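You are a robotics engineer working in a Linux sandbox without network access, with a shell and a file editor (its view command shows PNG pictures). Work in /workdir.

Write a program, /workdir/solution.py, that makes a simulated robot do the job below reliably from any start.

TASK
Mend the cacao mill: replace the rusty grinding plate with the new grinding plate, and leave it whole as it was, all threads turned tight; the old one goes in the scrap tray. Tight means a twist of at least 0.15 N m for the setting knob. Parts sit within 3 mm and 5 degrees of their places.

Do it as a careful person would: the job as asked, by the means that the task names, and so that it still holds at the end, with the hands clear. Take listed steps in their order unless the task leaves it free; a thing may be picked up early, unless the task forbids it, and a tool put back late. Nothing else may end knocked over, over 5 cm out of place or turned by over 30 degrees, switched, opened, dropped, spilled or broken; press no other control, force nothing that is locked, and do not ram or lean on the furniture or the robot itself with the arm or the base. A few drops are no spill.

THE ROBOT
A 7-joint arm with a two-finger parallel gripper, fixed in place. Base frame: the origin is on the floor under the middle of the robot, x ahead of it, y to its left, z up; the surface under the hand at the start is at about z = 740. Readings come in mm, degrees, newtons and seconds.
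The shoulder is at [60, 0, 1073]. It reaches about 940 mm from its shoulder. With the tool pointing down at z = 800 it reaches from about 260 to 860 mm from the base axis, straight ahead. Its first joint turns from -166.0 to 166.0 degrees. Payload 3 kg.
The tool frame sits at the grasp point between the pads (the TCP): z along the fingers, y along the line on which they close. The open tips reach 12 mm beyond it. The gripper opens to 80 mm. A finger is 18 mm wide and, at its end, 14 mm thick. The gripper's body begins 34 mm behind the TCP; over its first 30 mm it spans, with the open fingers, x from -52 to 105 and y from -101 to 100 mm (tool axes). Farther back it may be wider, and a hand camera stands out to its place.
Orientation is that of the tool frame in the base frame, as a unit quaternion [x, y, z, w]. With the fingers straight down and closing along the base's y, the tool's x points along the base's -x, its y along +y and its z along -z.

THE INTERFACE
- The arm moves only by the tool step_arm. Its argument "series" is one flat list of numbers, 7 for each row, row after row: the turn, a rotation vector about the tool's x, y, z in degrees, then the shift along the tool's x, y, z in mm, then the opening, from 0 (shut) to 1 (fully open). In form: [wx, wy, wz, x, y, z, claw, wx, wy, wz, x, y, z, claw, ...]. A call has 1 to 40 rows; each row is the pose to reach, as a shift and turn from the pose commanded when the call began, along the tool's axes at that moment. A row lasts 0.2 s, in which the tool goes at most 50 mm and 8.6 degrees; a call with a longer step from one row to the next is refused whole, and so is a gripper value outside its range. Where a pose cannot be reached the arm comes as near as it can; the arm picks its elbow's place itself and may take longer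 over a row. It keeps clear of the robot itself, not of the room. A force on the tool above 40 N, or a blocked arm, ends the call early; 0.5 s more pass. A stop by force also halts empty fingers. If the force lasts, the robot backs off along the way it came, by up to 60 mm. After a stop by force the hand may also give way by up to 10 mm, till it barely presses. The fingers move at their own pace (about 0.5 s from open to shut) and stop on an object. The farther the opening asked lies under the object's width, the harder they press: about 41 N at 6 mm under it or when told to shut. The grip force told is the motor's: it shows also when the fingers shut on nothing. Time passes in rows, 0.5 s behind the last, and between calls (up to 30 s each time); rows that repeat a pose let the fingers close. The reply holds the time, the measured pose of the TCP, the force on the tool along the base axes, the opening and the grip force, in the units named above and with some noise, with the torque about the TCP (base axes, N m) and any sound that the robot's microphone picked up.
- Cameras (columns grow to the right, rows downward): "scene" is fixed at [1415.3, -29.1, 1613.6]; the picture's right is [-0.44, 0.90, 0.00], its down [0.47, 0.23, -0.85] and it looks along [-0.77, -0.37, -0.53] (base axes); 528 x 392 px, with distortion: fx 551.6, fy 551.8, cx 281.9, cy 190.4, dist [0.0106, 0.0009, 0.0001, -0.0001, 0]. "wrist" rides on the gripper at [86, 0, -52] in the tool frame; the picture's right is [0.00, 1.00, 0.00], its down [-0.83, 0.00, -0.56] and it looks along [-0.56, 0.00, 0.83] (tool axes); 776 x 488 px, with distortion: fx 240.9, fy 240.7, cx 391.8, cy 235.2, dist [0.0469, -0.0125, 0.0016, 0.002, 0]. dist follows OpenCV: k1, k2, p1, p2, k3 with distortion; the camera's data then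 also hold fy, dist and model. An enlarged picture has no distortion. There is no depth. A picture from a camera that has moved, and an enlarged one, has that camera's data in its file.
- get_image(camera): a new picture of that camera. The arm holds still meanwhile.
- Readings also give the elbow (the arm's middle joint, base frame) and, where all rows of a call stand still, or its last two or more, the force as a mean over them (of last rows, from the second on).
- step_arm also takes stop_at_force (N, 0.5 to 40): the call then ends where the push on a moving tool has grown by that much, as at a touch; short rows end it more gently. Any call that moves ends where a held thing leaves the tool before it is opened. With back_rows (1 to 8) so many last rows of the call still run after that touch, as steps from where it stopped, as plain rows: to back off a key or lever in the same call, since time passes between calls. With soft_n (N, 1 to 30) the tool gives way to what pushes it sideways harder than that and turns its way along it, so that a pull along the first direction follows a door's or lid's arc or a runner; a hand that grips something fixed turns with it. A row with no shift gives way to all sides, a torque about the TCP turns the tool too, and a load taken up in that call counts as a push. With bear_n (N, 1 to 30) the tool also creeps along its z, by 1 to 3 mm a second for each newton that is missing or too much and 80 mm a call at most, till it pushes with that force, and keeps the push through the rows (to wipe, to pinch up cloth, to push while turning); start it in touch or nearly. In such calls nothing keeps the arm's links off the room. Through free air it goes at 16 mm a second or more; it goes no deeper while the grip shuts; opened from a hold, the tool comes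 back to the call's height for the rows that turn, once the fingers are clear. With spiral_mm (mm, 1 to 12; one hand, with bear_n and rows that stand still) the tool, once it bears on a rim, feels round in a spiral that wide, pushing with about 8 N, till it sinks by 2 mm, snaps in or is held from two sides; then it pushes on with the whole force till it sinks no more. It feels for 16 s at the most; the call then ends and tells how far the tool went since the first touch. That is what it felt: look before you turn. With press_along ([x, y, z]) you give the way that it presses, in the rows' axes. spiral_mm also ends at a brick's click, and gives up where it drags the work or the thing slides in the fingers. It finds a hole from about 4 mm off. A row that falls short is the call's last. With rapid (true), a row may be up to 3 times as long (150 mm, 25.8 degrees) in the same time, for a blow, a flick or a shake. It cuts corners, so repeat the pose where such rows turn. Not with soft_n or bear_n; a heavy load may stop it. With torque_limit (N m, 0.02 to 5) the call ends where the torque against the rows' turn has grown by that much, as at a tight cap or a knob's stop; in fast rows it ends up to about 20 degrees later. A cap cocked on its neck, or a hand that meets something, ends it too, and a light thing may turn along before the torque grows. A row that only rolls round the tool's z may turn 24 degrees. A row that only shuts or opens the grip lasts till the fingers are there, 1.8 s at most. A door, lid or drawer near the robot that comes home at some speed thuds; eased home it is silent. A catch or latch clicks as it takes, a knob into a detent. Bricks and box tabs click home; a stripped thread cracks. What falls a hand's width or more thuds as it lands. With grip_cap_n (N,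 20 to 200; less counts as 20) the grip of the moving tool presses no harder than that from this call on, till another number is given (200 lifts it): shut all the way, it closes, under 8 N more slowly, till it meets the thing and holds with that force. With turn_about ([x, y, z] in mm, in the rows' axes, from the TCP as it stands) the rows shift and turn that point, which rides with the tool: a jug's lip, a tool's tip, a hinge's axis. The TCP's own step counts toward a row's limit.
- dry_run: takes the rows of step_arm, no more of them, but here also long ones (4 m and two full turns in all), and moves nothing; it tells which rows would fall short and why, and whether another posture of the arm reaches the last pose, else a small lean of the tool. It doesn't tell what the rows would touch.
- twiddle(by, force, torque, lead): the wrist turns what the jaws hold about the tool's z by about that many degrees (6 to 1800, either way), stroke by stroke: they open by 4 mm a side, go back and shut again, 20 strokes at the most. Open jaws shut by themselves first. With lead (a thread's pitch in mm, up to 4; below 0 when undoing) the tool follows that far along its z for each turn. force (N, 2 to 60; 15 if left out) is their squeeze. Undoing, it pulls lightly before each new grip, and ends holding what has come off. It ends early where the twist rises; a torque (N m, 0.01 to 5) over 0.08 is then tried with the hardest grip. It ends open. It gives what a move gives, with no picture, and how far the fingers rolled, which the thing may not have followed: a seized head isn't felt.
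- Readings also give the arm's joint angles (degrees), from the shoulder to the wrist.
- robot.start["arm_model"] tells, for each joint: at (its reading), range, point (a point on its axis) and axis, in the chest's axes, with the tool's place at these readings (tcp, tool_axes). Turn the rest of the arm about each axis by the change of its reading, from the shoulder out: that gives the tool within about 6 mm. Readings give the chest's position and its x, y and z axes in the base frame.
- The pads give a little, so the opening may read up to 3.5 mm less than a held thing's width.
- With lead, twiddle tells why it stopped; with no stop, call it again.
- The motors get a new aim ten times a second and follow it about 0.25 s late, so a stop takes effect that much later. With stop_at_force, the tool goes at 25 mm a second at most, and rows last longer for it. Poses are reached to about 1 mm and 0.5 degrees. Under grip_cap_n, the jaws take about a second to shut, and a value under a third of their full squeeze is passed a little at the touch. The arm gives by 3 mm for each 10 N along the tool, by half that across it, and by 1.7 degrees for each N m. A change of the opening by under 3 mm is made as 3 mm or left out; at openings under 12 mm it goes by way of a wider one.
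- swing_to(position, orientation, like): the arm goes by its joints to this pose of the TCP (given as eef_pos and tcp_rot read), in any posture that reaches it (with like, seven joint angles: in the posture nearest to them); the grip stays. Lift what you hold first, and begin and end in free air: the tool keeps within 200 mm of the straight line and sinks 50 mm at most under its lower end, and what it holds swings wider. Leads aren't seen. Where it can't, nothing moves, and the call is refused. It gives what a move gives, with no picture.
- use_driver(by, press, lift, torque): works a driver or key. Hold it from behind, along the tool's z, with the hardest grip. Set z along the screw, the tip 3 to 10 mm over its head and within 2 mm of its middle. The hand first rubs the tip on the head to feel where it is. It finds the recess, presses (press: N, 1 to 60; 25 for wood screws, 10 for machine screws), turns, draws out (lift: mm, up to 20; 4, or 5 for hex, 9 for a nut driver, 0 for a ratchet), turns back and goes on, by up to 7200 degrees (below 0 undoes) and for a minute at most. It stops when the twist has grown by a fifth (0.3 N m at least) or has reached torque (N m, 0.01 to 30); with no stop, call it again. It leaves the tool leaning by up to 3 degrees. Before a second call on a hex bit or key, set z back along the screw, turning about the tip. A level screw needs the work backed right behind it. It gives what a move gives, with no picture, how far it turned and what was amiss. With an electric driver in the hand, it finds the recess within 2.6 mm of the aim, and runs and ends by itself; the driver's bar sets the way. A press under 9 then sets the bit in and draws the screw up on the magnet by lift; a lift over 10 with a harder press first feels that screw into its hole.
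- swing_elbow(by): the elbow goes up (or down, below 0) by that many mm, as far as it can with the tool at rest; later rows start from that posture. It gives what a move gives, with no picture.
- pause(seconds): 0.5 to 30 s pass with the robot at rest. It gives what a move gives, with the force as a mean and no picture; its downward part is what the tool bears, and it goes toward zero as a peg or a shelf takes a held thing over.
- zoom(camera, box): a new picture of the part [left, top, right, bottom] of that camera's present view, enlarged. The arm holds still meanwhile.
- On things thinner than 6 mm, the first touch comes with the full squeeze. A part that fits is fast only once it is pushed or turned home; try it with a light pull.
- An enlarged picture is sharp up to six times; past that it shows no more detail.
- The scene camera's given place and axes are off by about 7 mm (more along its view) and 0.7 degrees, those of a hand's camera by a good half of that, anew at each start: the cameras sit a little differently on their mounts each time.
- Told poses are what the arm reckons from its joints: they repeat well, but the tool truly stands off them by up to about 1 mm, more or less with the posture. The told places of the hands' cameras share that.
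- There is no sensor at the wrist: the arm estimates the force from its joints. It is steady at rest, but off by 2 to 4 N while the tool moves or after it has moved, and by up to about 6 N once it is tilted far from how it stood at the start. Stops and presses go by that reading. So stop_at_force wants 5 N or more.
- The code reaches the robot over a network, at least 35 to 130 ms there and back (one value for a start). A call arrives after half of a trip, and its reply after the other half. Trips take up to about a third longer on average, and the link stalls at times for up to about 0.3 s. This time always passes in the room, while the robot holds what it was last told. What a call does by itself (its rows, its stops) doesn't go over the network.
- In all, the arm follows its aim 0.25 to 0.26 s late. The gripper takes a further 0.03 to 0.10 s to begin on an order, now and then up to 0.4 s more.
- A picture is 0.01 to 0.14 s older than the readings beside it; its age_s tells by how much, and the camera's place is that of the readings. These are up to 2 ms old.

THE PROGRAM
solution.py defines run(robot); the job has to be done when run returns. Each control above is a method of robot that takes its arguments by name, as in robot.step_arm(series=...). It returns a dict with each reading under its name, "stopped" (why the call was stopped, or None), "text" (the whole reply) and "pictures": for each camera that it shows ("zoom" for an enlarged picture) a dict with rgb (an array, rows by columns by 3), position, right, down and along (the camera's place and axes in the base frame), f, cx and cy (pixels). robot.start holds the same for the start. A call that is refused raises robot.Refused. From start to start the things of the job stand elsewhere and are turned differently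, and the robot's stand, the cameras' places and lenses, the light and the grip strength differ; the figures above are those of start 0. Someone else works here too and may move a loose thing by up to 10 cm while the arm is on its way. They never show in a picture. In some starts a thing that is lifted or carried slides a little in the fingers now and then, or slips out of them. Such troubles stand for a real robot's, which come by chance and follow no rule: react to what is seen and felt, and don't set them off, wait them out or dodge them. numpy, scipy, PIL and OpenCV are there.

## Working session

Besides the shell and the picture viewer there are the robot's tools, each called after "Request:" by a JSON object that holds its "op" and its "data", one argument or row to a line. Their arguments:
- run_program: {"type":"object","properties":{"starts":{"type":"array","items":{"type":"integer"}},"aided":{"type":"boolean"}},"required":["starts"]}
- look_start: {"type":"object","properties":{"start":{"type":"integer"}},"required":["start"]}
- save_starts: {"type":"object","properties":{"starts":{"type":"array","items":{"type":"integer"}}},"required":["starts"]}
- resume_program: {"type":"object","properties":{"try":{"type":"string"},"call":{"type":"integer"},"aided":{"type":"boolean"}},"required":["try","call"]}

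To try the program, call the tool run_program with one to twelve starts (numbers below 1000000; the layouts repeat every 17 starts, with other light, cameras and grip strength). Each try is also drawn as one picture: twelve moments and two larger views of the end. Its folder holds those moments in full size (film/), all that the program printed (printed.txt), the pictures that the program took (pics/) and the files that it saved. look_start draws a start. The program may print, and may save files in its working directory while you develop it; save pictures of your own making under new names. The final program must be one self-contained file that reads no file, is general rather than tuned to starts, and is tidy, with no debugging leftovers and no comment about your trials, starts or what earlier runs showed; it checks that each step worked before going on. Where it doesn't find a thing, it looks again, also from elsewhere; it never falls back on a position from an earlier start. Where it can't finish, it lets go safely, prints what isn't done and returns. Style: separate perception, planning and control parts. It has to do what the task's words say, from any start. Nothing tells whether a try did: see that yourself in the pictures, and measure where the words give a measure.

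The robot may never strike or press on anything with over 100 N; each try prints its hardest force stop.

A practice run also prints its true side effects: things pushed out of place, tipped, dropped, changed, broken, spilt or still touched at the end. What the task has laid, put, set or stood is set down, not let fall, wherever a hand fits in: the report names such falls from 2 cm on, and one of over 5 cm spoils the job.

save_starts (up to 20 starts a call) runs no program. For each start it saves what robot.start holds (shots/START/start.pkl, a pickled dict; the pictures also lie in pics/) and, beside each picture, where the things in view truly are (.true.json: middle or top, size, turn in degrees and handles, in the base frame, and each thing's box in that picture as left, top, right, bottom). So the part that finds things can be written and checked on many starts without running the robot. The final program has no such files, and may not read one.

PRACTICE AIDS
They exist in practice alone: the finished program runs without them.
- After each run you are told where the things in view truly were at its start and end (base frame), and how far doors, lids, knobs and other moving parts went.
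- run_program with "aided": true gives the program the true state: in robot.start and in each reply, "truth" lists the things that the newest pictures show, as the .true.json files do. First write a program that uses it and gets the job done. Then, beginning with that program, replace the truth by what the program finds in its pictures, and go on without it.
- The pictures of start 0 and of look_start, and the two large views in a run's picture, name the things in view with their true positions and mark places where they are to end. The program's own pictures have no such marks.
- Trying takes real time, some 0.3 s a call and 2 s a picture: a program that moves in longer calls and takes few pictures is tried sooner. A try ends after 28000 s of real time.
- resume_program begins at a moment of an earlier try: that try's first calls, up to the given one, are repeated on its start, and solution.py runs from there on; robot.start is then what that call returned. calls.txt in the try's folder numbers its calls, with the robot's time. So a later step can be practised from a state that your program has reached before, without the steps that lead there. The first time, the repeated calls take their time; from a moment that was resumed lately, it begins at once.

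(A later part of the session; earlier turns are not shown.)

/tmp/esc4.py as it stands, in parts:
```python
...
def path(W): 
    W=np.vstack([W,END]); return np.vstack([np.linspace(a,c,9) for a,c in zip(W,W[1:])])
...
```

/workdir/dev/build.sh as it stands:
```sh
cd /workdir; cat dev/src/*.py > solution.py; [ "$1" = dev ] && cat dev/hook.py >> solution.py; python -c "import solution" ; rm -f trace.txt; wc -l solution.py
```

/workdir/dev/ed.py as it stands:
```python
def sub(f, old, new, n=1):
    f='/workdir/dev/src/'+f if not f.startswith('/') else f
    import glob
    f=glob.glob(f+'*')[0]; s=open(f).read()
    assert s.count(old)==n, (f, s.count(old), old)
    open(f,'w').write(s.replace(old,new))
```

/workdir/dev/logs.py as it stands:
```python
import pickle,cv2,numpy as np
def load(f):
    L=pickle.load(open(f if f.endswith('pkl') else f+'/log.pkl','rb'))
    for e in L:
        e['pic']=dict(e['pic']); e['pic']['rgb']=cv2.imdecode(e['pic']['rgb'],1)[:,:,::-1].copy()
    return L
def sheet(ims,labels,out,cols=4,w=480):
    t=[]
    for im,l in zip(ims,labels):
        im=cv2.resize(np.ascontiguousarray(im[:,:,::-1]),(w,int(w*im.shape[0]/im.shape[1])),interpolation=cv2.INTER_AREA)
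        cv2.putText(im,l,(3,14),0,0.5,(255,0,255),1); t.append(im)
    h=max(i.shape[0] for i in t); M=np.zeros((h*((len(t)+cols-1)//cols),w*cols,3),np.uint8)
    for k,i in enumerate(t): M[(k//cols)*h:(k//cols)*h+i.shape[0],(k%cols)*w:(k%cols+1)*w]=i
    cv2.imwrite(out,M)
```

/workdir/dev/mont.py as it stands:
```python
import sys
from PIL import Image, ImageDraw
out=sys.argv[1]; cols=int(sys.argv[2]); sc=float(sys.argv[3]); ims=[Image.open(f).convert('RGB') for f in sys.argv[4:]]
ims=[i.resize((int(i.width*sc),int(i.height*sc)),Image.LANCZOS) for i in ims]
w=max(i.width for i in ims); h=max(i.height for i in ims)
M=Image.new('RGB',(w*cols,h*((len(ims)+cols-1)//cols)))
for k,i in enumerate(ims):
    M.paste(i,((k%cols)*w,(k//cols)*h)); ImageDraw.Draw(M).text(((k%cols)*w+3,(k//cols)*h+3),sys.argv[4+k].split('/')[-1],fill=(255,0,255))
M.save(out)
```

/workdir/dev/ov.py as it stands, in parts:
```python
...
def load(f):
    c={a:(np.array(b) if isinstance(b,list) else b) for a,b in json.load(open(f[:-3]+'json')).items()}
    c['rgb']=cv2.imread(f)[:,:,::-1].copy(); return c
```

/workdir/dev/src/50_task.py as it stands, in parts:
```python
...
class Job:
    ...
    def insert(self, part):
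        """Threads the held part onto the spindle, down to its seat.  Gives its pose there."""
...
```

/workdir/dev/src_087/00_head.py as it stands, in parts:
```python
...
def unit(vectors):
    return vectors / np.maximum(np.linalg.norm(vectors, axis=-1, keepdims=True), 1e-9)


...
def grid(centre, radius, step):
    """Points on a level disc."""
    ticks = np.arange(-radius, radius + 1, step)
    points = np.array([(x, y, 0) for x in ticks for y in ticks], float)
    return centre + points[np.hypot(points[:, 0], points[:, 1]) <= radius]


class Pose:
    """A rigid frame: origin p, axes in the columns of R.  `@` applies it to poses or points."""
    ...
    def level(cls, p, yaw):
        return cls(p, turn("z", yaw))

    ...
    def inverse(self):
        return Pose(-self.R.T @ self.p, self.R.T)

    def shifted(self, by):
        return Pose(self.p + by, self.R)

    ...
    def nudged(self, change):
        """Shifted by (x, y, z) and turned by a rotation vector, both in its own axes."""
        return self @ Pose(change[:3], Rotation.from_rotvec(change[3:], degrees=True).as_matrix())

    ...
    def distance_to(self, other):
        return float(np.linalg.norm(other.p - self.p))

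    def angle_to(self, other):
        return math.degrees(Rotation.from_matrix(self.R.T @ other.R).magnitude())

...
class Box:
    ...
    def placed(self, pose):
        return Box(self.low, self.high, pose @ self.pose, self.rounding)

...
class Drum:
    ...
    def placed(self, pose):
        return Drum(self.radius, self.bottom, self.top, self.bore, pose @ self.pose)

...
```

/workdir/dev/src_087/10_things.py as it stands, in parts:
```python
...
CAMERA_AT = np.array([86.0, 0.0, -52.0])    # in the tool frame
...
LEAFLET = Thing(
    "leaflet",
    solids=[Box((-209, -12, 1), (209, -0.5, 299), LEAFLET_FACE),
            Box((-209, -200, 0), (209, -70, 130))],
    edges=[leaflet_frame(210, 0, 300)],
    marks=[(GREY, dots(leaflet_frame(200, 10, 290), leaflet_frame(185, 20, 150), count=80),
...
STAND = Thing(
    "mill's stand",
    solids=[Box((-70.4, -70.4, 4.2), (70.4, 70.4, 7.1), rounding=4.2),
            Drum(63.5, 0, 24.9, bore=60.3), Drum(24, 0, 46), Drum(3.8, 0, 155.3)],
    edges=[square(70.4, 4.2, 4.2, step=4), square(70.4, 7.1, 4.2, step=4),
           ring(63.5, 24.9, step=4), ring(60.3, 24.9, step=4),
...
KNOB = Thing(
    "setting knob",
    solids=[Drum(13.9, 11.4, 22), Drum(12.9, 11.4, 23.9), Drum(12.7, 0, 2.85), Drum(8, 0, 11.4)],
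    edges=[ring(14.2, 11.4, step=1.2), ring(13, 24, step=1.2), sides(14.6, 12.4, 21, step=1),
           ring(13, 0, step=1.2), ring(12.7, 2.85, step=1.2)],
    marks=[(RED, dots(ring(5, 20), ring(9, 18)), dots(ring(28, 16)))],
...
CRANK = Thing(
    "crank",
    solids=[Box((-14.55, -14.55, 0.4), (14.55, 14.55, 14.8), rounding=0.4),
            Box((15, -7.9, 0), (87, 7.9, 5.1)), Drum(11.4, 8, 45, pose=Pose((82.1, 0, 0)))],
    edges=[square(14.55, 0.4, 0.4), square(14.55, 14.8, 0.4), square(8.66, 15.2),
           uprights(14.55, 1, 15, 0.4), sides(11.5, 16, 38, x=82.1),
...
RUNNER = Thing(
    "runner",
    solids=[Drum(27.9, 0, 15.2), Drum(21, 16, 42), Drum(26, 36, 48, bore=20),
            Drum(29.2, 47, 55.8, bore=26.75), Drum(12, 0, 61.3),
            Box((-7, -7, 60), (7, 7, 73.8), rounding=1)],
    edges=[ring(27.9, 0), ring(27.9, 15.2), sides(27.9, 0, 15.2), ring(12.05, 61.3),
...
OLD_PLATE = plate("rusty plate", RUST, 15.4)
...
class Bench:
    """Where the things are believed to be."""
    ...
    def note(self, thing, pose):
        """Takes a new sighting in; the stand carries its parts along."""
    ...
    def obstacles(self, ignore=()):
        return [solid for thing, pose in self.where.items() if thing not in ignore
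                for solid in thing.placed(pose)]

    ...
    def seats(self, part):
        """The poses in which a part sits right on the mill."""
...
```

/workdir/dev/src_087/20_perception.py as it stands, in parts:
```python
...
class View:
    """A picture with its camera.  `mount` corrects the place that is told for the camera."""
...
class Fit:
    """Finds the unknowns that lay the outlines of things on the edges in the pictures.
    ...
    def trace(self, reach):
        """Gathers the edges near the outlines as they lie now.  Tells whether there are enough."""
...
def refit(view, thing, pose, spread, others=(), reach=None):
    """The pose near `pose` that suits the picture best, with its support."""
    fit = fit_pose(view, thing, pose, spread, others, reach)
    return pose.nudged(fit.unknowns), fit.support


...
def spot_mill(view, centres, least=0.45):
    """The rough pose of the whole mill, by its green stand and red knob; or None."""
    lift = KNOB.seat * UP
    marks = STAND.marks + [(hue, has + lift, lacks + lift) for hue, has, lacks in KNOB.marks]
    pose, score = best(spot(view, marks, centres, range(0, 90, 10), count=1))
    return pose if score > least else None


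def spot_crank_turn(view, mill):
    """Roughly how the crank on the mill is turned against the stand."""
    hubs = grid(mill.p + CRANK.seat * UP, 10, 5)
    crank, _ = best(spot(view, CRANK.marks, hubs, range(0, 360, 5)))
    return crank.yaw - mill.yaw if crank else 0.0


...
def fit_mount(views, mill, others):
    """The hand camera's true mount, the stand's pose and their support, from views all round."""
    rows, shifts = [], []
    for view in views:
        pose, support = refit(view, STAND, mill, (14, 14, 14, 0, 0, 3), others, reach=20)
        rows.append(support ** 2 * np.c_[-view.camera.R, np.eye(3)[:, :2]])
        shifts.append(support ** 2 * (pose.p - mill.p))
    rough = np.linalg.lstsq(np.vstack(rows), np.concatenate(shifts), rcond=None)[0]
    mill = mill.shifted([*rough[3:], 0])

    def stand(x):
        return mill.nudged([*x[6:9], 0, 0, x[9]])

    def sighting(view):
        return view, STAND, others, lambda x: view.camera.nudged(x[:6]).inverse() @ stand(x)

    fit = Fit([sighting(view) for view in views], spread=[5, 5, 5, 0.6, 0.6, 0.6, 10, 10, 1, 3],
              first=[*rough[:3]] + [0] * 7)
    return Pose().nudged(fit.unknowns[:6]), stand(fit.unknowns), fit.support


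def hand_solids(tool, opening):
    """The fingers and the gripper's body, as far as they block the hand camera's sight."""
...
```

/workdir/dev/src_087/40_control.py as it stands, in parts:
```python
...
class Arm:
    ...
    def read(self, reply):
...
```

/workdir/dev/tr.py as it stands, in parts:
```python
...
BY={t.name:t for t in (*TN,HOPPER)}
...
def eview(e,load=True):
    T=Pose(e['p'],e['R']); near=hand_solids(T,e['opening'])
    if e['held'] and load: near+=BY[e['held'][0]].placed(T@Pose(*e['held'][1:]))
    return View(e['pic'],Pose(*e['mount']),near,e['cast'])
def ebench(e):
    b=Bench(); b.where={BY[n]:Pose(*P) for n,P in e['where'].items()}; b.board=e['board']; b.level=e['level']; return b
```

```bash
cd /workdir; P=runs/087_start651/pics; python dev/mont.py /tmp/m.png 4 0.5 $P/010_zoom.png $P/014_zoom.png $P/017_zoom.png $P/021_zoom.png $P/090_zoom.png $P/093_zoom.png $P/097_zoom.png $P/100_zoom.png; cat dev/pv.py | head -60; cat $P/010_zoom.json
```

```text
"""dev access to the perception sources"""
import sys,glob; sys.path.insert(0,'/workdir/dev')
for f in sorted(glob.glob('/workdir/dev/src/[0-3]*.py')): exec(compile(open(f).read(),f,'exec'))
from logs import load,sheet
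np.set_printoptions(suppress=True,linewidth=170,precision=2)
def draw(view,thing,local,others=(),im=None,col=(0,255,255)):
    t=Trace(view,thing,local,others,2.5); im=view.rgb.copy() if im is None else im
    if len(t.base):
        a=(t.strengths*np.exp(-.5*t.peaks**2/(.45**2+.5/t.scale[:,None]**2))).max(1)
        for u,w in zip(t.base,a): cv2.circle(im,tuple((u*8).round().astype(int)),8,col if w>.3 else (255,0,255),-1,cv2.LINE_AA,3)
    return im
RUNS=['008_start0','010_start4','010_start5','010_start7','011_start1','011_start22','011_start23','011_start24','011_start32']
{"position": [587.0, 514.2, 970.4], "right": [0.8675, 0.4974, 0.0011], "down": [0.495, -0.863, -0.1016], "along": [-0.0496, 0.0887, -0.9948], "f": 279.5, "cx": 409.1, "cy": 269.5, "age_s": 0.037}
```

View /tmp/m.png

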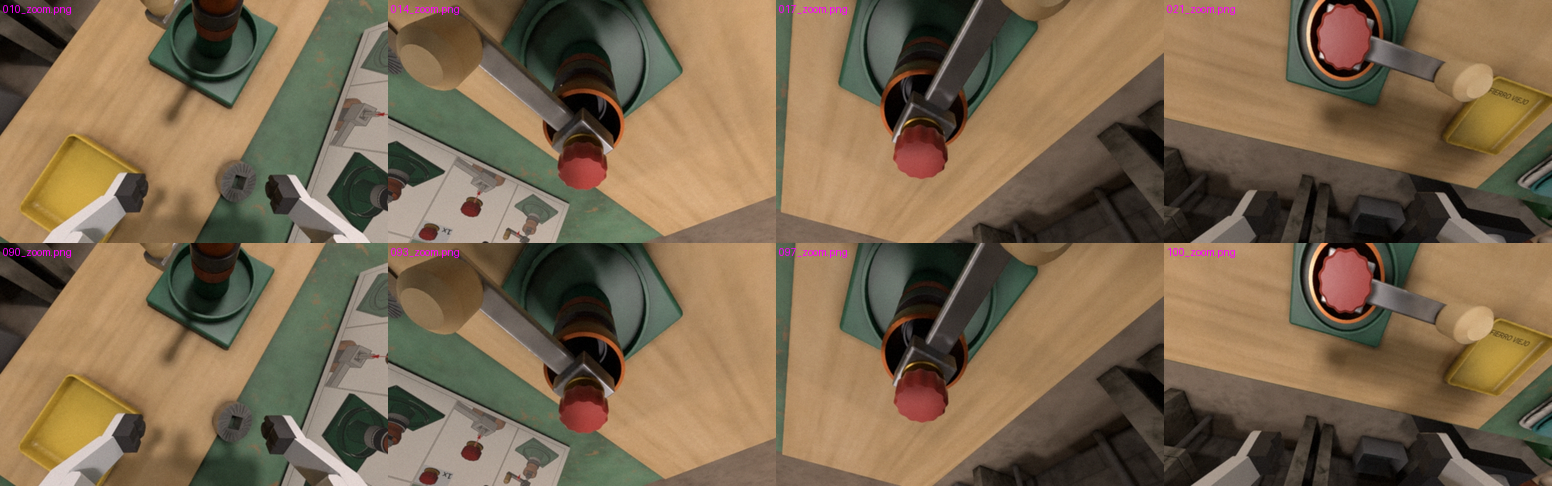

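```bash
cd /workdir; cat > dev/calfit.py <<'E'
"""replays the calibration fit from a clean run's saved pictures"""
import sys; sys.path.insert(0,'/workdir/dev')
from tr import *
from PIL import Image
def pic(d,name):
    j=json.load(open(f'{d}/pics/{name}.json')); j['rgb']=np.array(Image.open(f'{d}/pics/{name}.png').convert('RGB')); return j
TOLD=Pose(CAMERA_AT,np.column_stack([[0,1,0],unit(np.array([-.83,0,-.56])),unit(np.array([-.56,0,.83]))]))
def view(d,name,mount=Pose(),cast=(0,0)):
    p=pic(d,name); cam=View(p).camera; return View(p,mount,hand_solids(cam@TOLD.inverse(),80),cast)
def bench_at(mill,v):
    b=Bench(); b.note(STAND,mill); b.crank_turn=spot_crank_turn(v,mill)
    for part in (OLD_PLATE,RUNNER,CRANK,KNOB): b.note(part,b.seats(part)[0])
    return b
if __name__=='__main__':
    d='/workdir/runs/087_start651'
    for w,z,names in (('004','005',('010','014','017','021')),('028','029',('034','038','041','045')),('085','086',('090','093','097','100'))):
        try: v=view(d,w+'_wrist')
        except FileNotFoundError: print('no',w); continue
        mill=spot_mill(v,grid(np.array([517,655,752.]),200,6),least=.25); b=bench_at(mill,v)
        others=b.obstacles(ignore=(STAND,))
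        stand,s=refit(view(d,z+'_zoom'),STAND,mill,(12,12,0,0,0,7),others,reach=19.2); b.note(STAND,stand); others=b.obstacles(ignore=(STAND,))
        print('spot',mill.p,mill.yaw,'confirm',stand.p,round(stand.yaw,1),round(s,2))
        vs=[view(d,n+'_zoom') for n in names]
        for x in vs:
            p,s=refit(x,STAND,stand,(14,14,14,0,0,3),others,reach=20); print('   ',p.p-stand.p,round(p.yaw-stand.yaw,1),round(s,2))
        m,st,s=fit_mount(vs,stand,others); print('  mount',m.p,Rotation.from_matrix(m.R).as_rotvec(degrees=True),st.p,round(st.yaw,2),round(s,3))
E
python dev/calfit.py
```

```text
spot [515. 647. 752.] 0.0 confirm [507.94 649.29 752.  ] -0.6 0.62
    [ 9.78  8.74 13.82] -0.2 0.54
    [ 0.1  -0.5   0.05] 0.3 0.62
    [11.5  -4.51 -6.  ] 0.3 0.38
    [ 16.28  -8.88 -21.25] 0.0 0.22
  mount [-2.06  7.18  8.11] [-0.26 -0.01 -0.46] [518.63 655.16 751.58] -0.2 0.554
spot [509. 647. 752.] 9.999999999999998 confirm [507.88 649.18 752.  ] -0.6 0.63
    [ 9.8  10.14  8.44] -0.1 0.52
    [ 0.16 -0.02 -0.01] 0.2 0.6
    [11.57 -1.45 -8.67] -0.2 0.31
    [ 15.26  -8.6  -24.57] 0.1 0.2
  mount [-2.01  4.41  5.52] [-0.52 -0.23 -0.35] [517.15 653.03 752.52] -0.35 0.406
spot [515. 653. 752.] 0.0 confirm [508.31 649.16 752.  ] -0.6 0.67
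    [ 9.59 14.13  9.01] -0.1 0.57
    [-0.21 -0.51  1.06] 0.6 0.62
    [10.77 -1.71 -7.49] -0.6 0.37
    [ 17.51   0.21 -16.95] -0.0 0.33
  mount [-2.02  6.94  7.94] [-0.35 -0.02 -0.54] [518.63 655.15 751.68] -0.19 0.563
```

```bash
cd /workdir; cat dev/hook.py; sh dev/build.sh dev
```

```text
# ---- development hook: logs only ----
import pickle, time, traceback, sys
np.set_printoptions(suppress=True, precision=1, linewidth=200)
TN = {KNOB: 'setting knob', CRANK: 'mill crank', RUNNER: 'mill runner', OLD_PLATE: 'rusty grinding plate', NEW_PLATE: 'grinding plate', TRAY: 'scrap tray', STAND: 'cacao mill stand'}
TN[HOPPER] = 'copper hopper'
TC = {HOPPER: (0, 0, 36), KNOB: (0, 0, 12), CRANK: (39.5, 0, 23), RUNNER: (0, 0, 37.5), OLD_PLATE: (0, 0, 8), NEW_PLATE: (0, 0, 8), TRAY: (0, 0, 10), STAND: (0, 0, 78)}
_T = {}; _t = [0]; _LOG = []; _sup = [0]; _job = []; _F = open('trace.txt', 'w')
def _p(*a): print('%6.1f' % _t[0], *a, file=_F, flush=True)
def _err(th, P):
    t = _T.get(TN.get(th))
    if P is None: return 'NONE' + (' true %s yaw %s tilt %s' % (t['centre'], t['yaw'], t['tilt']) if t else '')
    if not t: return '%s yaw %.0f tilt %.0f' % (P.p, P.yaw, P.tilt)
    return 'err %s yaw %.1f tilt %.0f/%.0f' % (P @ TC[th] - t['centre'], wrap(P.yaw - t['yaw'], th.symmetry or 1e-9), P.tilt, t['tilt'])
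def _wrap(cls, name, after=None, before=None):
    f = getattr(cls, name)
    def g(s, *a, **k):
        if before: before(s, *a, **k)
        r = f(s, *a, **k)
        if after: after(s, r, *a, **k)
        return r
    setattr(cls, name, g)
def _read(s, rep):
    _t[0] = rep['t']
    for t in rep.get('truth', []): _T[t['name']] = t
    extra = [l for l in rep.get('text', '').split('\n') if any(w in l for w in ('sound', 'heard', 'leant', 'blocked', 'thud', 'crack'))]
    if (rep['stopped'] and 'as much as was asked' not in rep['stopped'] and 'it sank' not in rep['stopped'] and 'come off' not in rep['stopped'] and 'torque asked' not in rep['stopped']) or extra: _p('   !!', rep['stopped'], extra, rep['eef_pos'], rep['ft_force'], rep['joint angles'])
_wrap(Arm, 'read', before=_read)
def _view(s, r, picture, **k):
    pic = dict(picture); pic['rgb'] = cv2.imencode('.png', pic['rgb'][:, :, ::-1])[1]
    _LOG.append(dict(tag='t%.0f' % _t[0], pic=pic, truth=dict(_T), p=s.arm.pose.p, R=s.arm.pose.R, opening=s.arm.opening, mount=(s.mount.p, s.mount.R), cast=s.cast,
                     where={t.name: (P.p, P.R) for t, P in s.bench.where.items()}, held=s.arm.held and (s.arm.held.name, s.arm.hold.p, s.arm.hold.R), board=s.bench.board, level=s.bench.level))
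_wrap(Eyes, 'view', _view)
_wrap(Fit, '__init__', lambda s, r, *a, **k: _sup.append(s.support))
def _s(): m = max(_sup); _sup[:] = [0]; return 'sup %.2f #%d' % (m, len(_LOG) - 1)
_wrap(Eyes, 'measure', lambda s, r, th, *a, **k: _p('  measure', th.name, _err(th, r), _s()), lambda *a, **k: _s())
_wrap(Eyes, 'measure_fallen', lambda s, r, th, *a, **k: _p('  fallen', k, th.name, _err(th, r), _s()), lambda *a, **k: _s())
_wrap(Eyes, 'held_part', lambda s, r: _p('  held', s.arm.held.name, _err(s.arm.held, r and s.arm.pose @ r), r and ('slid', r @ (0, 0, 15) - s.arm.hold @ (0, 0, 15), round(r.angle_to(s.arm.hold), 1)), _s()), lambda *a, **k: _s())
_wrap(Eyes, 'is_bare', lambda s, r, *a: r or _p('  NOT BARE', _s()))
_wrap(Arm, 'twiddle', lambda s, r, **k: _p('  twiddle', k['by'], r, s.pose.p, s.force, s.joints.round()))
_wrap(Arm, 'spiral', lambda s, r, *a: _p('  spiral', s.pose.p, s.stopped))
_wrap(Arm, 'shut', lambda s, r: _p('  shut', s.opening, s.force))
_wrap(Arm, 'feel', lambda s, r, g, *a: _p('  feel', r, s.pose.p - g.p, s.force))
_wrap(Job, 'travel', lambda s, r, g: _p('  at', s.arm.pose.p, s.arm.pose.hand_angles.round(), 'q', s.arm.joints.round(), 'gap %d' % s.planner.arm_gaps(s.arm.joints[None])[0]))
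_wrap(Job, 'calibrate', lambda s, r: _p('calibrated', s.eyes.mount.p, Rotation.from_matrix(s.eyes.mount.R).as_rotvec(degrees=True), _err(STAND, s.bench.where[STAND]), s.bench.level, _sup[-1]))
_wrap(Job, 'note_mill', lambda s, r, v, m: _p('mill', m.p, round(m.yaw), 'crank', round(s.bench.crank_turn), 'leaflet', LEAFLET in s.bench.where and (s.bench.where[LEAFLET].p, round(s.bench.where[LEAFLET].yaw)), np.array(v.cast) * 100))
for _n in ('find', 'fetch', 'insert', 'park', 'back_off'): _wrap(Job, _n, before=lambda s, *a, _n=_n, **k: _p(_n.upper(), getattr(a[0], 'name', '') if a else ''))
_wrap(Trouble, '__init__', lambda s, r, *a: _p('TROUBLE', a))
INJECT = {}
_BY = {t.name: t for t in (*TN, LEAFLET)}
_follow = Arm.follow
def _dropping(s, poses, **o):
    """lets the held part fall on the way, as a test of the recovery"""
    drops = INJECT.get('drops', []); caller = sys._getframe(1).f_code.co_name; poses = list(poses)
    if drops and s.held and s.held.name == drops[0][0] and caller == 'travel':
        name, skip, radius = drops[0]; axis = _job[0].bench.where[STAND].p
        d = [apart((P @ s.hold).p, axis) for P in poses]
        hit = [k for k in range(len(d)) if (d[k] >= radius if d[0] < d[-1] else d[k] <= radius)]
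        if skip: drops[0] = (name, skip - 1, radius)
        elif hit:
            drops.pop(0); part, hold = s.held, s.hold; k = hit[0]
            if k: _follow(s, poses[:k])
            goal = poses[k]
            if k and abs(d[k] - d[k - 1]) > 1: goal = poses[k - 1].toward(poses[k], (radius - d[k - 1]) / (d[k] - d[k - 1]))
            _follow(s, [goal] * 2); s.held = None; s.aim_opening = part.opening; _follow(s, [goal] * 5)
            _p('DROPPED', name, (s.pose @ hold).p - axis); s.aim_opening = 0; _follow(s, [s.aim] * 3)
            raise Slipped(part, s.pose @ hold)
    return _follow(s, poses, **o)
Arm.follow = _dropping
_init = Job.__init__
def _restore(s, robot):
    now = robot.start; e = INJECT.get('entry')
    if e: robot.start = dict(INJECT['start']); robot.start['pictures'] = {'wrist': dict(INJECT['start']['pictures']['wrist'], rgb=np.zeros((488, 776, 3), np.uint8))}
    _init(s, robot); _job.append(s)
    if e:
        if 'eef_pos' not in now: now = robot.pause(seconds=0.5)
        s.arm.read(now); s.arm.aim = s.arm.pose; s.arm.aim_opening = 0 if e['held'] else s.arm.opening
        b = s.bench; b.where = {_BY[n]: Pose(*P) for n, P in e['where'].items()}; b.board, b.level, b.crank_turn = e['board'], e['level'], INJECT['crank_turn']
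        s.eyes.mount, s.eyes.cast = Pose(*e['mount']), e['cast']
        if e['held']: s.arm.held, s.arm.hold = _BY[e['held'][0]], Pose(*e['held'][1:])
        s.lost = _BY.get(INJECT.get('lost')); s.steps = [s.steps[k] for k in INJECT['steps']]
def _only(s, robot):
    _restore(s, robot)
    if 'only' in INJECT: s.steps = [s.steps[k] for k in INJECT['only']]
Job.__init__ = _only
_run = run; _REC = []
def _pack(r): return {**r, 'pictures': {c: dict(p, rgb=cv2.imencode('.png', p['rgb'])[1]) for c, p in (r.get('pictures') or {}).items()}}
def run(robot):
    class R:
        Refused = robot.Refused; start = robot.start
        def __getattr__(s, n):
            def f(**k):
                r = getattr(robot, n)(**k); _REC.append((n, k, _pack(r)))
                for t in r.get('truth', []): _T[t['name']] = t
                return r
            return f
    try: _run(R())
    except Exception: traceback.print_exc(file=sys.stdout)
    _p('END', time.process_time()); pickle.dump(_LOG, open('log.pkl', 'wb')); pickle.dump((_pack(robot.start), _REC), open('rec.pkl', 'wb'))
def _collect(s):
    """drops the held part at a random spot beside the spindle and takes pictures of it"""
    import os
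    r = np.random.default_rng(int.from_bytes(os.urandom(4), 'little')); arm = s.arm; part = arm.held
    rad = r.uniform(*INJECT['collect']); arm.line(arm.aim.shifted(rad * heading(r.uniform(0, 360))), 20); arm.jaws(part.opening); s.robot.pause(seconds=2)
    arm.line(arm.aim.raised(60), 20); s.eyes.wide(); s.eyes.scene(); used = []
    for k in range(3):
        c = np.array(_T[TN[part]]['centre'], float); c[2] = min(c[2], 790)
        used += s.planner.viewpoints(np.r_[c[:2], 752], 260, 1, arm.pose, used); s.travel(used[-1]); s.eyes.wide()
        c = np.array(_T[TN[part]]['centre'], float); s.eyes.close(part, Pose(np.r_[c[:2], 752]), 25, True)
    print('radius', round(rad), [(n, (np.array(_T[n]['centre']) - s.bench.where[STAND].p).round(), _T[n]['tilt']) for n in [TN[part]] + [TN[HOPPER]] * (part is RUNNER)])
_mend = Job.mend
Job.mend = lambda s: _collect(s) if 'collect' in INJECT else _mend(s)
_wrap(Arm, 'raise_elbow', lambda s, r: _p('  ELBOW up', s.pose.p, s.joints.round(), s.stopped, 'gap %d' % _job[0].planner.arm_gaps(s.joints[None])[0]), lambda s: _p('  ELBOW from', s.pose.p, s.joints.round(), 'gap %d' % _job[0].planner.arm_gaps(s.joints[None])[0]))
2402 solution.py
```

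Request:
{"op": "run_program", "data": {
  "starts": [651,655]
}}

```text
start 651: the program ran to its end; ended at 416 s after 167 calls; force stops 0; side effects: none; picture: runs/088_start651/film.png
truly, at the start (base frame, mm): grinding plate middle [650.0, 492.0, 758.0], turned 13.0 degrees; mill runner middle [517.0, 655.0, 851.0], turned -90.0 degrees; copper hopper middle [517.0, 655.0, 850.0], turned -90.0 degrees; mill crank middle [517.0, 615.0, 898.0], turned -90.0 degrees; setting knob middle [517.0, 655.0, 905.0], turned -90.0 degrees; rusty grinding plate middle [517.0, 655.0, 806.0], turned -90.0 degrees; scrap top [477.0, 375.0, 756.0], turned -90.0 degrees
truly, at the end (base frame, mm): mill runner middle [517.0, 655.0, 851.0], turned -90.0 degrees; copper hopper middle [517.0, 655.0, 850.0], turned -90.0 degrees; mill crank middle [517.0, 615.0, 898.0], turned -90.0 degrees; setting knob middle [517.0, 655.0, 905.0], turned -90.0 degrees; rusty grinding plate middle [517.0, 655.0, 806.0], turned -90.0 degrees; scrap top [477.0, 375.0, 756.0], turned -90.0 degrees; cacao mill stand middle [517.0, 655.0, 830.0], turned -90.0 degrees; cacao mill work board middle [477.0, 655.0, 746.0], turned -90.0 degrees; scrap tray middle [477.0, 375.0, 762.0], turned -90.0 degrees; leaflet middle [838.0, 618.0, 873.0], turned -83.0 degrees
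Setback: the views of the mill's stand don't agree
Setback: the views of the mill's stand don't agree
Setback: the views of the mill's stand don't agree
Setback: the views of the mill's stand don't agree
Setback: the views of the mill's stand don't agree
Setback: the views of the mill's stand don't agree
Setback: the views of the mill's stand don't agree
Setback: the views of the mill's stand don't agree
Stopped: too many setbacks
Not done: find the mill, the tray and the new plate; unscrew the setting knob; take off the crank; take off the runner and hopper; put the rusty plate in the scrap tray; fit the new plate; fit the runner and hopper; fit the crank; screw the setting knob tight; see that the rusty plate is still in the tray

start 655: the program ran to its end; ended at 933 s after 426 calls; force stops 0; side effects: none; picture: runs/088_start655/film.png
truly, at the start (base frame, mm): grinding plate middle [687.0, -93.0, 760.0], turned 46.0 degrees; mill runner middle [793.0, 133.0, 851.0], turned -135.0 degrees; copper hopper middle [793.0, 133.0, 850.0], turned -135.0 degrees; mill crank middle [765.0, 105.0, 898.0], turned -135.0 degrees; setting knob middle [793.0, 133.0, 905.0], turned -135.0 degrees; rusty grinding plate middle [793.0, 133.0, 806.0], turned -135.0 degrees; scrap top [567.0, -37.0, 756.0], turned -135.0 degrees
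truly, at the end (base frame, mm): grinding plate middle [792.0, 133.0, 806.0], turned 45.0 degrees; mill runner middle [793.0, 132.0, 851.0], turned -133.0 degrees; copper hopper middle [793.0, 132.0, 850.0], turned -132.0 degrees; mill crank middle [765.0, 105.0, 899.0], turned -135.0 degrees; setting knob middle [793.0, 133.0, 904.0], turned 172.0 degrees; rusty grinding plate middle [579.0, -27.0, 764.0], turned 171.0 degrees; scrap top [567.0, -37.0, 756.0], turned -135.0 degrees; cacao mill stand middle [793.0, 133.0, 830.0], turned -135.0 degrees; cacao mill work board middle [765.0, 161.0, 746.0], turned -135.0 degrees; leaflet middle [998.0, -9.0, 873.0], turned -137.0 degrees; scrap tray middle [567.0, -37.0, 762.0], turned -135.0 degrees
Done: find the mill, the tray and the new plate
Done: unscrew the setting knob
Done: take off the crank
Done: take off the runner and hopper
Done: put the rusty plate in the scrap tray
Done: fit the new plate
Done: fit the runner and hopper
Done: fit the crank
Done: screw the setting knob tight
Done: see that the rusty plate is still in the tray
```

```bash
cd /workdir; head -40 runs/088_start651/trace.txt | cut -c1-200; cat dev/logs.py; grep -h calibrated runs/0[4-8]*/trace.txt | wc -l;  grep -h calibrated runs/0[4-8]*/trace.txt | python -c "
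import sys,re,numpy as np
R=[]
for l in sys.stdin:
    g=re.findall(r'\[([^\]]*)\]',l); R.append([*map(float,g[0].split()),*map(float,g[1].split()),float(l.split()[-1])])
R=np.unique(np.round(R,1),axis=0); np.set_printoptions(suppress=True,precision=2); print(len(R),R.std(0),np.abs(R).max(0)); print(np.percentile(R[:,6],[0,1,5,25,50,100])); n=np.linalg.norm(R[:,:3],axis=1); print(R[np.argsort(-n)[:10]])"; nproc
```

```text
   0.0 mill [524. 656. 752.] 0 crank -80 leaflet (array([752.8, 603.6, 740.7]), 96) [-0.8  3. ]
  10.6   at [ 491.1  622.8 1109.1] [45.  0. -0.] q [58. 47. -6. 43.  4. 91.  9.] gap 286
  10.6 mill [510. 648. 752.] 10 crank -95 leaflet (array([734.2, 598. , 741.7]), 96) [3.7 1.1]
  10.6   measure mill's stand [508.  649.2 752. ] yaw -1 tilt 0 sup 0.62 #1
  22.4   at [602.9 483.8 875.5] [-60. -40.  -0.] q [38. 46. -6. 83. 52. 61. 64.] gap 154
  29.1   at [514.2 655.2 979.3] [45. 15. -0.] q [61. 44. -8. 72.  4. 50.  9.] gap 152
  32.9   at [504.3 656.4 979.5] [120.  15.  -0.] q [ 45.  50.  14.  60.   3.  65. -68.] gap 151
  37.1   at [442.8 631.3 969.9] [-165.   -0.   -0.] q [  45.   42.   20.   75.  -14.   66. -129.] gap 155
  37.1 TROUBLE ("the views of the mill's stand don't agree",)
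  37.1 BACK_OFF 
  41.1 mill [524. 656. 752.] 0 crank -85 leaflet (array([734.2, 598. , 741.7]), 96) [ 4.5 -1. ]
  55.4   at [ 491.   623.1 1108.9] [45.  0.  0.] q [56. 46. -1. 44.  1. 90. 10.] gap 284
  55.4 mill [510. 654. 752.] 0 crank -85 leaflet (array([733.2, 598.4, 743.8]), 96) [3.7 1.1]
  55.4   measure mill's stand [508.  649.1 752. ] yaw -1 tilt 0 sup 0.65 #12
  67.0   at [603.7 483.  875.7] [-60. -40.  -0.] q [36. 46. -2. 83. 50. 60. 65.] gap 153
  73.6   at [513.8 655.5 979.5] [45. 15. -0.] q [59. 43. -5. 72.  1. 50. 11.] gap 152
  77.4   at [503.7 656.3 979. ] [120.  15.   0.] q [ 43.  50.  17.  60.   1.  65. -67.] gap 150
  81.5   at [443.4 631.7 969.1] [-165.    0.    0.] q [  43.   42.   22.   74.  -16.   67. -128.] gap 153
  81.5 TROUBLE ("the views of the mill's stand don't agree",)
  81.5 BACK_OFF 
  91.0   at [ -90.2  512.1 1182.5] [100. -20.   0.] q [ 73.  11.  37.  88.  -3. 103.  10.] gap 515
 100.4   at [ 499.3  146.  1182.3] [ 16. -20.   0.] q [ 29.  -4. -11. 104.   0. 100.   2.] gap 476
 100.4 mill [512. 656. 752.] 0 crank 110 leaflet (array([733.2, 598.4, 743.8]), 96) [3.2 1.5]
 112.6   at [ 471.7  632.3 1108.2] [30. -0. -0.] q [55. 45.  4. 46. -3. 89. 28.] gap 286
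 112.6 mill [510. 648. 752.] 0 crank -85 leaflet (array([731.1, 602.2, 745.4]), 96) [4.  0.6]
 112.6   measure mill's stand [507.2 652.  752. ] yaw -1 tilt 0 sup 0.64 #24
 122.2   at [603.6 486.7 875.4] [-60. -40.   0.] q [31. 46.  4. 83. 45. 57. 66.] gap 151
 128.5   at [514.7 656.2 979. ] [30. 15.  0.] q [57. 44. -1. 70. -7. 53. 30.] gap 151
 132.3   at [504.7 659.9 979.4] [105.  15.  -0.] q [ 40.  49.  22.  64.  -5.  59. -49.] gap 150
 136.3   at [440.2 651.9 969.1] [-180.   -0.    0.] q [  41.   48.   29.   67.  -22.   71. -110.] gap 153
 136.3 TROUBLE ("the views of the mill's stand don't agree",)
 136.3 BACK_OFF 
 145.6   at [ -90.2  510.9 1181.9] [100. -20.   0.] q [ 69.  11.  41.  89.  -4. 103.  10.] gap 515
 159.5   at [ 147.8 -499.3 1181.5] [-74. -20.  -0.] q [ 37. -63. -69.  90. -49. 125.  36.] gap 374
 159.5 mill [524. 656. 752.] 0 crank -80 leaflet (array([748.8, 605.9, 746.7]), 96) [-1.   3.3]
 178.2   at [ 490.   623.2 1110.1] [45.  0. -0.] q [ 68.  48. -27.  43.  20.  91.   4.] gap 287
 178.2 mill [510. 654. 752.] 0 crank -85 leaflet (array([731. , 599.3, 747. ]), 96) [3.7 1.2]
 178.2   measure mill's stand [508.1 649.5 752. ] yaw -1 tilt 0 sup 0.65 #36
 189.6   at [602.8 484.6 875.7] [-60. -40.   0.] q [ 52.  49. -25.  82.  66.  69.  59.] gap 153
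 196.2   at [513.2 656.3 979.7] [45. 15. -0.] q [ 76.  47. -29.  71.  23.  53.   0.] gap 152
import pickle,cv2,numpy as np
def load(f):
    L=pickle.load(open(f if f.endswith('pkl') else f+'/log.pkl','rb'))
    for e in L:
        e['pic']=dict(e['pic']); e['pic']['rgb']=cv2.imdecode(e['pic']['rgb'],1)[:,:,::-1].copy()
    return L
def sheet(ims,labels,out,cols=4,w=480):
    t=[]
    for im,l in zip(ims,labels):
        im=cv2.resize(np.ascontiguousarray(im[:,:,::-1]),(w,int(w*im.shape[0]/im.shape[1])),interpolation=cv2.INTER_AREA)
        cv2.putText(im,l,(3,14),0,0.5,(255,0,255),1); t.append(im)
    h=max(i.shape[0] for i in t); M=np.zeros((h*((len(t)+cols-1)//cols),w*cols,3),np.uint8)
    for k,i in enumerate(t): M[(k//cols)*h:(k//cols)*h+i.shape[0],(k%cols)*w:(k%cols+1)*w]=i
    cv2.imwrite(out,M)
92
92 [2.13 2.16 5.37 0.24 0.21 0.25 0.04] [ 7.   5.  15.5  0.7  0.6  0.9  0.7]
[0.6 0.6 0.6 0.6 0.7 0.7]
[[ -0.7  -1.5  15.5  -0.2   0.    0.3   0.6]
 [ -3.3  -0.6 -14.2  -0.1  -0.1   0.    0.6]
 [ -2.6  -1.9 -12.7   0.2   0.1  -0.1   0.6]
 [  4.3   1.9 -12.1  -0.1   0.4   0.    0.6]
 [  4.3   1.8 -12.1  -0.1   0.4   0.    0.6]
 [ -2.8  -1.3 -11.7  -0.2   0.    0.    0.7]
 [  2.    3.  -11.5  -0.    0.1  -0.3   0.7]
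 [  3.5  -0.5 -11.1  -0.   -0.3   0.1   0.7]
 [ -0.2  -0.7 -11.4   0.7   0.1  -0.2   0.6]
 [ -1.3   2.2   9.7  -0.5   0.3  -0.4   0.7]]
2
```

```bash
cd /workdir; sed -n 150,241p dev/src/00_head.py; cat > dev/calset.py <<'E'
"""collects the calibration views of the logged runs"""
import sys; sys.path.insert(0,'/workdir/dev')
import glob,pickle,os,re,numpy as np
S=[]; seen=set()
for d in sorted(glob.glob('/workdir/runs/0[4-8]*'),reverse=True):
    n=int(d.split('start')[1])
    if n in seen or not os.path.exists(d+'/log.pkl') or not os.path.exists(d+'/trace.txt'): continue
    T=open(d+'/trace.txt').read()
    if 'calibrated' not in T and n!=651: continue
    L=pickle.load(open(d+'/log.pkl','rb'))
    head=T.split('calibrated')[0]
    ks=[int(k) for k in re.findall(r"measure mill's stand .* #(\d+)",head)]
    if not ks: continue
    for k in (ks if n==651 else ks[-1:]):
        if len(L)<k+10: continue
        S.append((d,L[k],[L[k+2+2*i] for i in range(4)],None if n==651 else (L[k+9]['mount'],L[k+9]['where']["mill's stand"])))
    seen.add(n)
pickle.dump(S,open('/workdir/dev/calset.pkl','wb')); print(len(S))
E
python dev/calset.py
```

```text
    @property
    def hand_angles(self):
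        """Yaw, lean and roll of a tool pose."""
        x, y, z = self.R.T
        return np.degrees([math.atan2(-x[1], -x[0]), math.atan2(-x[2], math.hypot(x[0], x[1])),
                           math.atan2(y[2], -z[2])])


class Box:
    """A box, grown by `rounding` on every side."""

    def __init__(self, low, high, pose=Pose(), rounding=0.0):
        self.low, self.high = np.array(low, float), np.array(high, float)
        self.pose, self.rounding = pose, rounding

    def placed(self, pose):
        return Box(self.low, self.high, pose @ self.pose, self.rounding)

    def corners(self):
        return self.pose @ list(itertools.product(*zip(self.low, self.high)))

    def distance(self, points):
        local = (points - self.pose.p) @ self.pose.R
        out = np.maximum(self.low - local, local - self.high)
        outside = np.linalg.norm(np.maximum(out, 0), axis=-1)
        return outside + np.minimum(out.max(axis=-1), 0) - self.rounding


class Drum:
    """A cylinder about its frame's z, hollow where it has a bore."""

    def __init__(self, radius, bottom, top, bore=0.0, pose=Pose()):
        self.radius, self.bottom, self.top, self.bore, self.pose = radius, bottom, top, bore, pose

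    def placed(self, pose):
        return Drum(self.radius, self.bottom, self.top, self.bore, pose @ self.pose)

    def corners(self):
        return self.pose @ dots(ring(self.radius, self.bottom), ring(self.radius, self.top))

    def distance(self, points):
        local = (points - self.pose.p) @ self.pose.R
        r, z = np.hypot(local[..., 0], local[..., 1]), local[..., 2]
        side = np.maximum(r - self.radius, self.bore - r) if self.bore else r - self.radius
        end = np.maximum(z - self.top, self.bottom - z)
        outside = np.hypot(np.maximum(side, 0), np.maximum(end, 0))
        return outside + np.minimum(np.maximum(side, end), 0)


# An edge is an array with a row of (point, tangent, radius) for every `step` mm.  With a radius
# it stands for a round bar, whose outline depends on where it is seen from.

def line(a, b, radius=0.0, step=1.5):
    a, b = np.array(a, float), np.array(b, float)
    count = max(2, round(np.linalg.norm(b - a) / step))
    shares = (np.arange(count)[:, None] + 0.5) / count
    return np.hstack([a + shares * (b - a), np.tile([*unit(b - a), radius], (count, 1))])


def loop(corners, radius=0.0, step=1.5):
    return np.vstack([line(corners[k - 1], corners[k], radius, step) for k in range(len(corners))])


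def square(half, z, radius=0.0, step=1.5):
    corners = [(half, half, z), (-half, half, z), (-half, -half, z), (half, -half, z)]
    return loop(corners, radius, step)


def ring(radius, z, step=2.0):
    angles = np.linspace(0, 2 * math.pi, round(2 * math.pi * radius / step), endpoint=False)
    cos, sin, zero = np.cos(angles), np.sin(angles), 0 * angles
    return np.column_stack([radius * cos, radius * sin, zero + z, -sin, cos, zero, zero])


def sides(radius, bottom, top, x=0.0, step=1.5):
    """The flanks of an upright cylinder."""
    return line((x, 0, bottom), (x, 0, top), radius, step)


def uprights(half, bottom, top, radius):
    """The four upright edges of a square post."""
    return np.vstack([line((x, y, bottom), (x, y, top), radius)
                      for x in (-half, half) for y in (-half, half)])


def dots(*edges, count=24):
    """A few points, spread evenly along the edges."""
    points = np.vstack(edges)[:, :3]
    return points[np.linspace(0, len(points), count, endpoint=False).astype(int)]


49
```

```bash
cd /workdir; cat > dev/caltest.py <<'E'
"""calibration fit under larger camera errors"""
import os; os.environ['OMP_NUM_THREADS']='1'; os.environ['OPENBLAS_NUM_THREADS']='1'
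import sys; sys.path.insert(0,'/workdir/dev')
from tr import *
import time
from multiprocessing import Pool
cv2.setNumThreads(1)
BY[LEAFLET.name]=LEAFLET
S=pickle.load(open('/workdir/dev/calset.pkl','rb'))
def old_fit(views, mill, others):
    rows, shifts = [], []
    for view in views:
        pose, support = refit(view, STAND, mill, (14, 14, 14, 0, 0, 3), others, reach=20)
        rows.append(support ** 2 * np.c_[-view.camera.R, np.eye(3)[:, :2]])
        shifts.append(support ** 2 * (pose.p - mill.p))
    rough = np.linalg.lstsq(np.vstack(rows), np.concatenate(shifts), rcond=None)[0]
    mill = mill.shifted([*rough[3:], 0])
    def stand(x): return mill.nudged([*x[6:9], 0, 0, x[9]])
    def sighting(view): return view, STAND, others, lambda x: view.camera.nudged(x[:6]).inverse() @ stand(x)
    fit = Fit([sighting(view) for view in views], spread=[5, 5, 5, 0.6, 0.6, 0.6, 10, 10, 1, 3], first=[*rough[:3]] + [0] * 7)
    return Pose().nudged(fit.unknowns[:6]), stand(fit.unknowns), fit.support
def mk(e,off):
    e=dict(e); e['pic']=dict(e['pic']); e['pic']['rgb']=cv2.imdecode(e['pic']['rgb'],1)[:,:,::-1].copy(); e['mount']=(off.p,off.R); return eview(e)
REF651=(Pose().nudged([-2.04,7.06,8.0,-.3,0,-.5]),Pose.level((518.63,655.15,751.6),-.2))
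SCALE=float(sys.argv[1]) if len(sys.argv)>1 else 0
def one(k):
    d,e0,es,ref=S[k]; m,st=(Pose(*ref[0]),Pose(*ref[1])) if ref else REF651
    r=np.random.default_rng(k+int(100*SCALE))
    want=Pose().nudged(SCALE*r.normal(size=6)*[2.2,2.2,5.4,.24,.24,.24]) if SCALE else m
    off=m@want.inverse()
    b=ebench(e0); g=b.where[STAND]
    if SCALE:   # the rough place, as the overlooking view would give it
        v=mk(e0,off); true_cam=mk(e0,m).camera; seen=v.camera@true_cam.inverse()@st; ray=seen.p-v.camera.p
        g=Pose.level(v.camera.p+ray*(752-v.camera.p[2])/ray[2]+np.r_[r.uniform(-3,3,2),0],st.yaw+r.uniform(-3,3)); b.note(STAND,g)
    p,s=refit(mk(e0,off),STAND,g,(12,12,0,0,0,7),b.obstacles(ignore=(STAND,)),reach=19.2); b.note(STAND,p)
    out=[]
    for f in (old_fit,fit_mount):
        vs=[mk(e,off) for e in es]; t=time.process_time(); M,P,sup=f(vs,p,b.obstacles(ignore=(STAND,)))
        out.append((sup,want.distance_to(M),want.angle_to(M),P.distance_to(st),time.process_time()-t))
    return d[-12:],want.p,s,np.array(out)
if __name__=='__main__':
    R=Pool(2).map(one,range(len(S)))
    for d,w,s,o in R:
        if (o[:,0]<.55).any() or (o[:,1]>1.2).any(): print(d,w.round(0),'confirm %.2f'%s,'old',o[0,:4],'new',o[1,:4])
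    O=np.array([o for *_,o in R])
    for i,n in enumerate(('old','new')): print(n,'rejected',(O[:,i,0]<.5).sum(),'wrong but accepted',((O[:,i,0]>=.5)&(O[:,i,1]>1.5)).sum(),'of',len(O),'median',np.median(O[:,i],0),'least support',O[:,i,0].min().round(2))
E
python - <<'E'
import sys; sys.path.insert(0,'/workdir/dev')
from ed import sub
sub('20','''    rows, shifts = [], []
    for view in views:
        pose, support = refit(view, STAND, mill, (14, 14, 14, 0, 0, 3), others, reach=20)
        rows.append(support ** 2 * np.c_[-view.camera.R, np.eye(3)[:, :2]])
        shifts.append(support ** 2 * (pose.p - mill.p))
    rough = np.linalg.lstsq(np.vstack(rows), np.concatenate(shifts), rcond=None)[0]
    mill = mill.shifted([*rough[3:], 0])
''','''    whole = replace(STAND, solids=STAND.solids + [solid.placed(mill.inverse()) for solid in others])
    effects = np.array([np.c_[-view.camera.R, np.eye(3)[:, :2]] for view in views])
    rough = np.zeros(5)     # the shift of the camera on its mount, and that of the stand
    for slack in (20, 14, 6):
        rows, misses = [], []
        for view, effect in zip(views, effects):
            guess = mill.shifted(effect @ rough)
            pose, support = refit(view, whole, guess, (*[slack] * 3, 0, 0, 3), reach=1.5 * slack)
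            rows.append(support ** 3 * effect)
            misses.append(support ** 3 * (pose.p - guess.p))
        rough += np.linalg.lstsq(np.vstack(rows), np.concatenate(misses), rcond=None)[0]
    mill = mill.shifted([*rough[3:], 0])
''')
sub('20','''        return view, STAND, others, lambda x: view.camera.nudged(x[:6]).inverse() @ stand(x)''','''        return view, whole, (), lambda x: view.camera.nudged(x[:6]).inverse() @ stand(x)''')
E
time python dev/caltest.py 0
```

```text
088_start651 [-2.  7.  8.] confirm 0.62 old [0.4  3.11 0.33 2.5 ] new [0.63 0.34 0.07 0.25]
088_start651 [-2.  7.  8.] confirm 0.65 old [0.41 3.94 0.34 2.63] new [0.64 0.27 0.05 0.15]
088_start651 [-2.  7.  8.] confirm 0.64 old [0.4  5.92 0.7  3.23] new [0.63 0.35 0.04 0.2 ]
088_start651 [-2.  7.  8.] confirm 0.65 old [0.41 3.5  0.34 2.82] new [0.64 0.25 0.06 0.14]
088_start651 [-2.  7.  8.] confirm 0.63 old [0.4  3.96 0.32 3.05] new [0.65 0.63 0.04 0.54]
088_start651 [-2.  7.  8.] confirm 0.64 old [0.4  5.18 0.8  1.73] new [0.62 0.33 0.05 0.28]
088_start651 [-2.  7.  8.] confirm 0.64 old [0.41 3.74 0.29 2.84] new [0.63 0.24 0.09 0.17]
old rejected 7 wrong but accepted 0 of 49 median [0.67 0.   0.   0.   0.99] least support 0.4
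new rejected 0 wrong but accepted 0 of 49 median [0.67 0.07 0.02 0.02 2.33] least support 0.6
real	1m40.924s
user	3m4.074s
sys	0m1.927s
```

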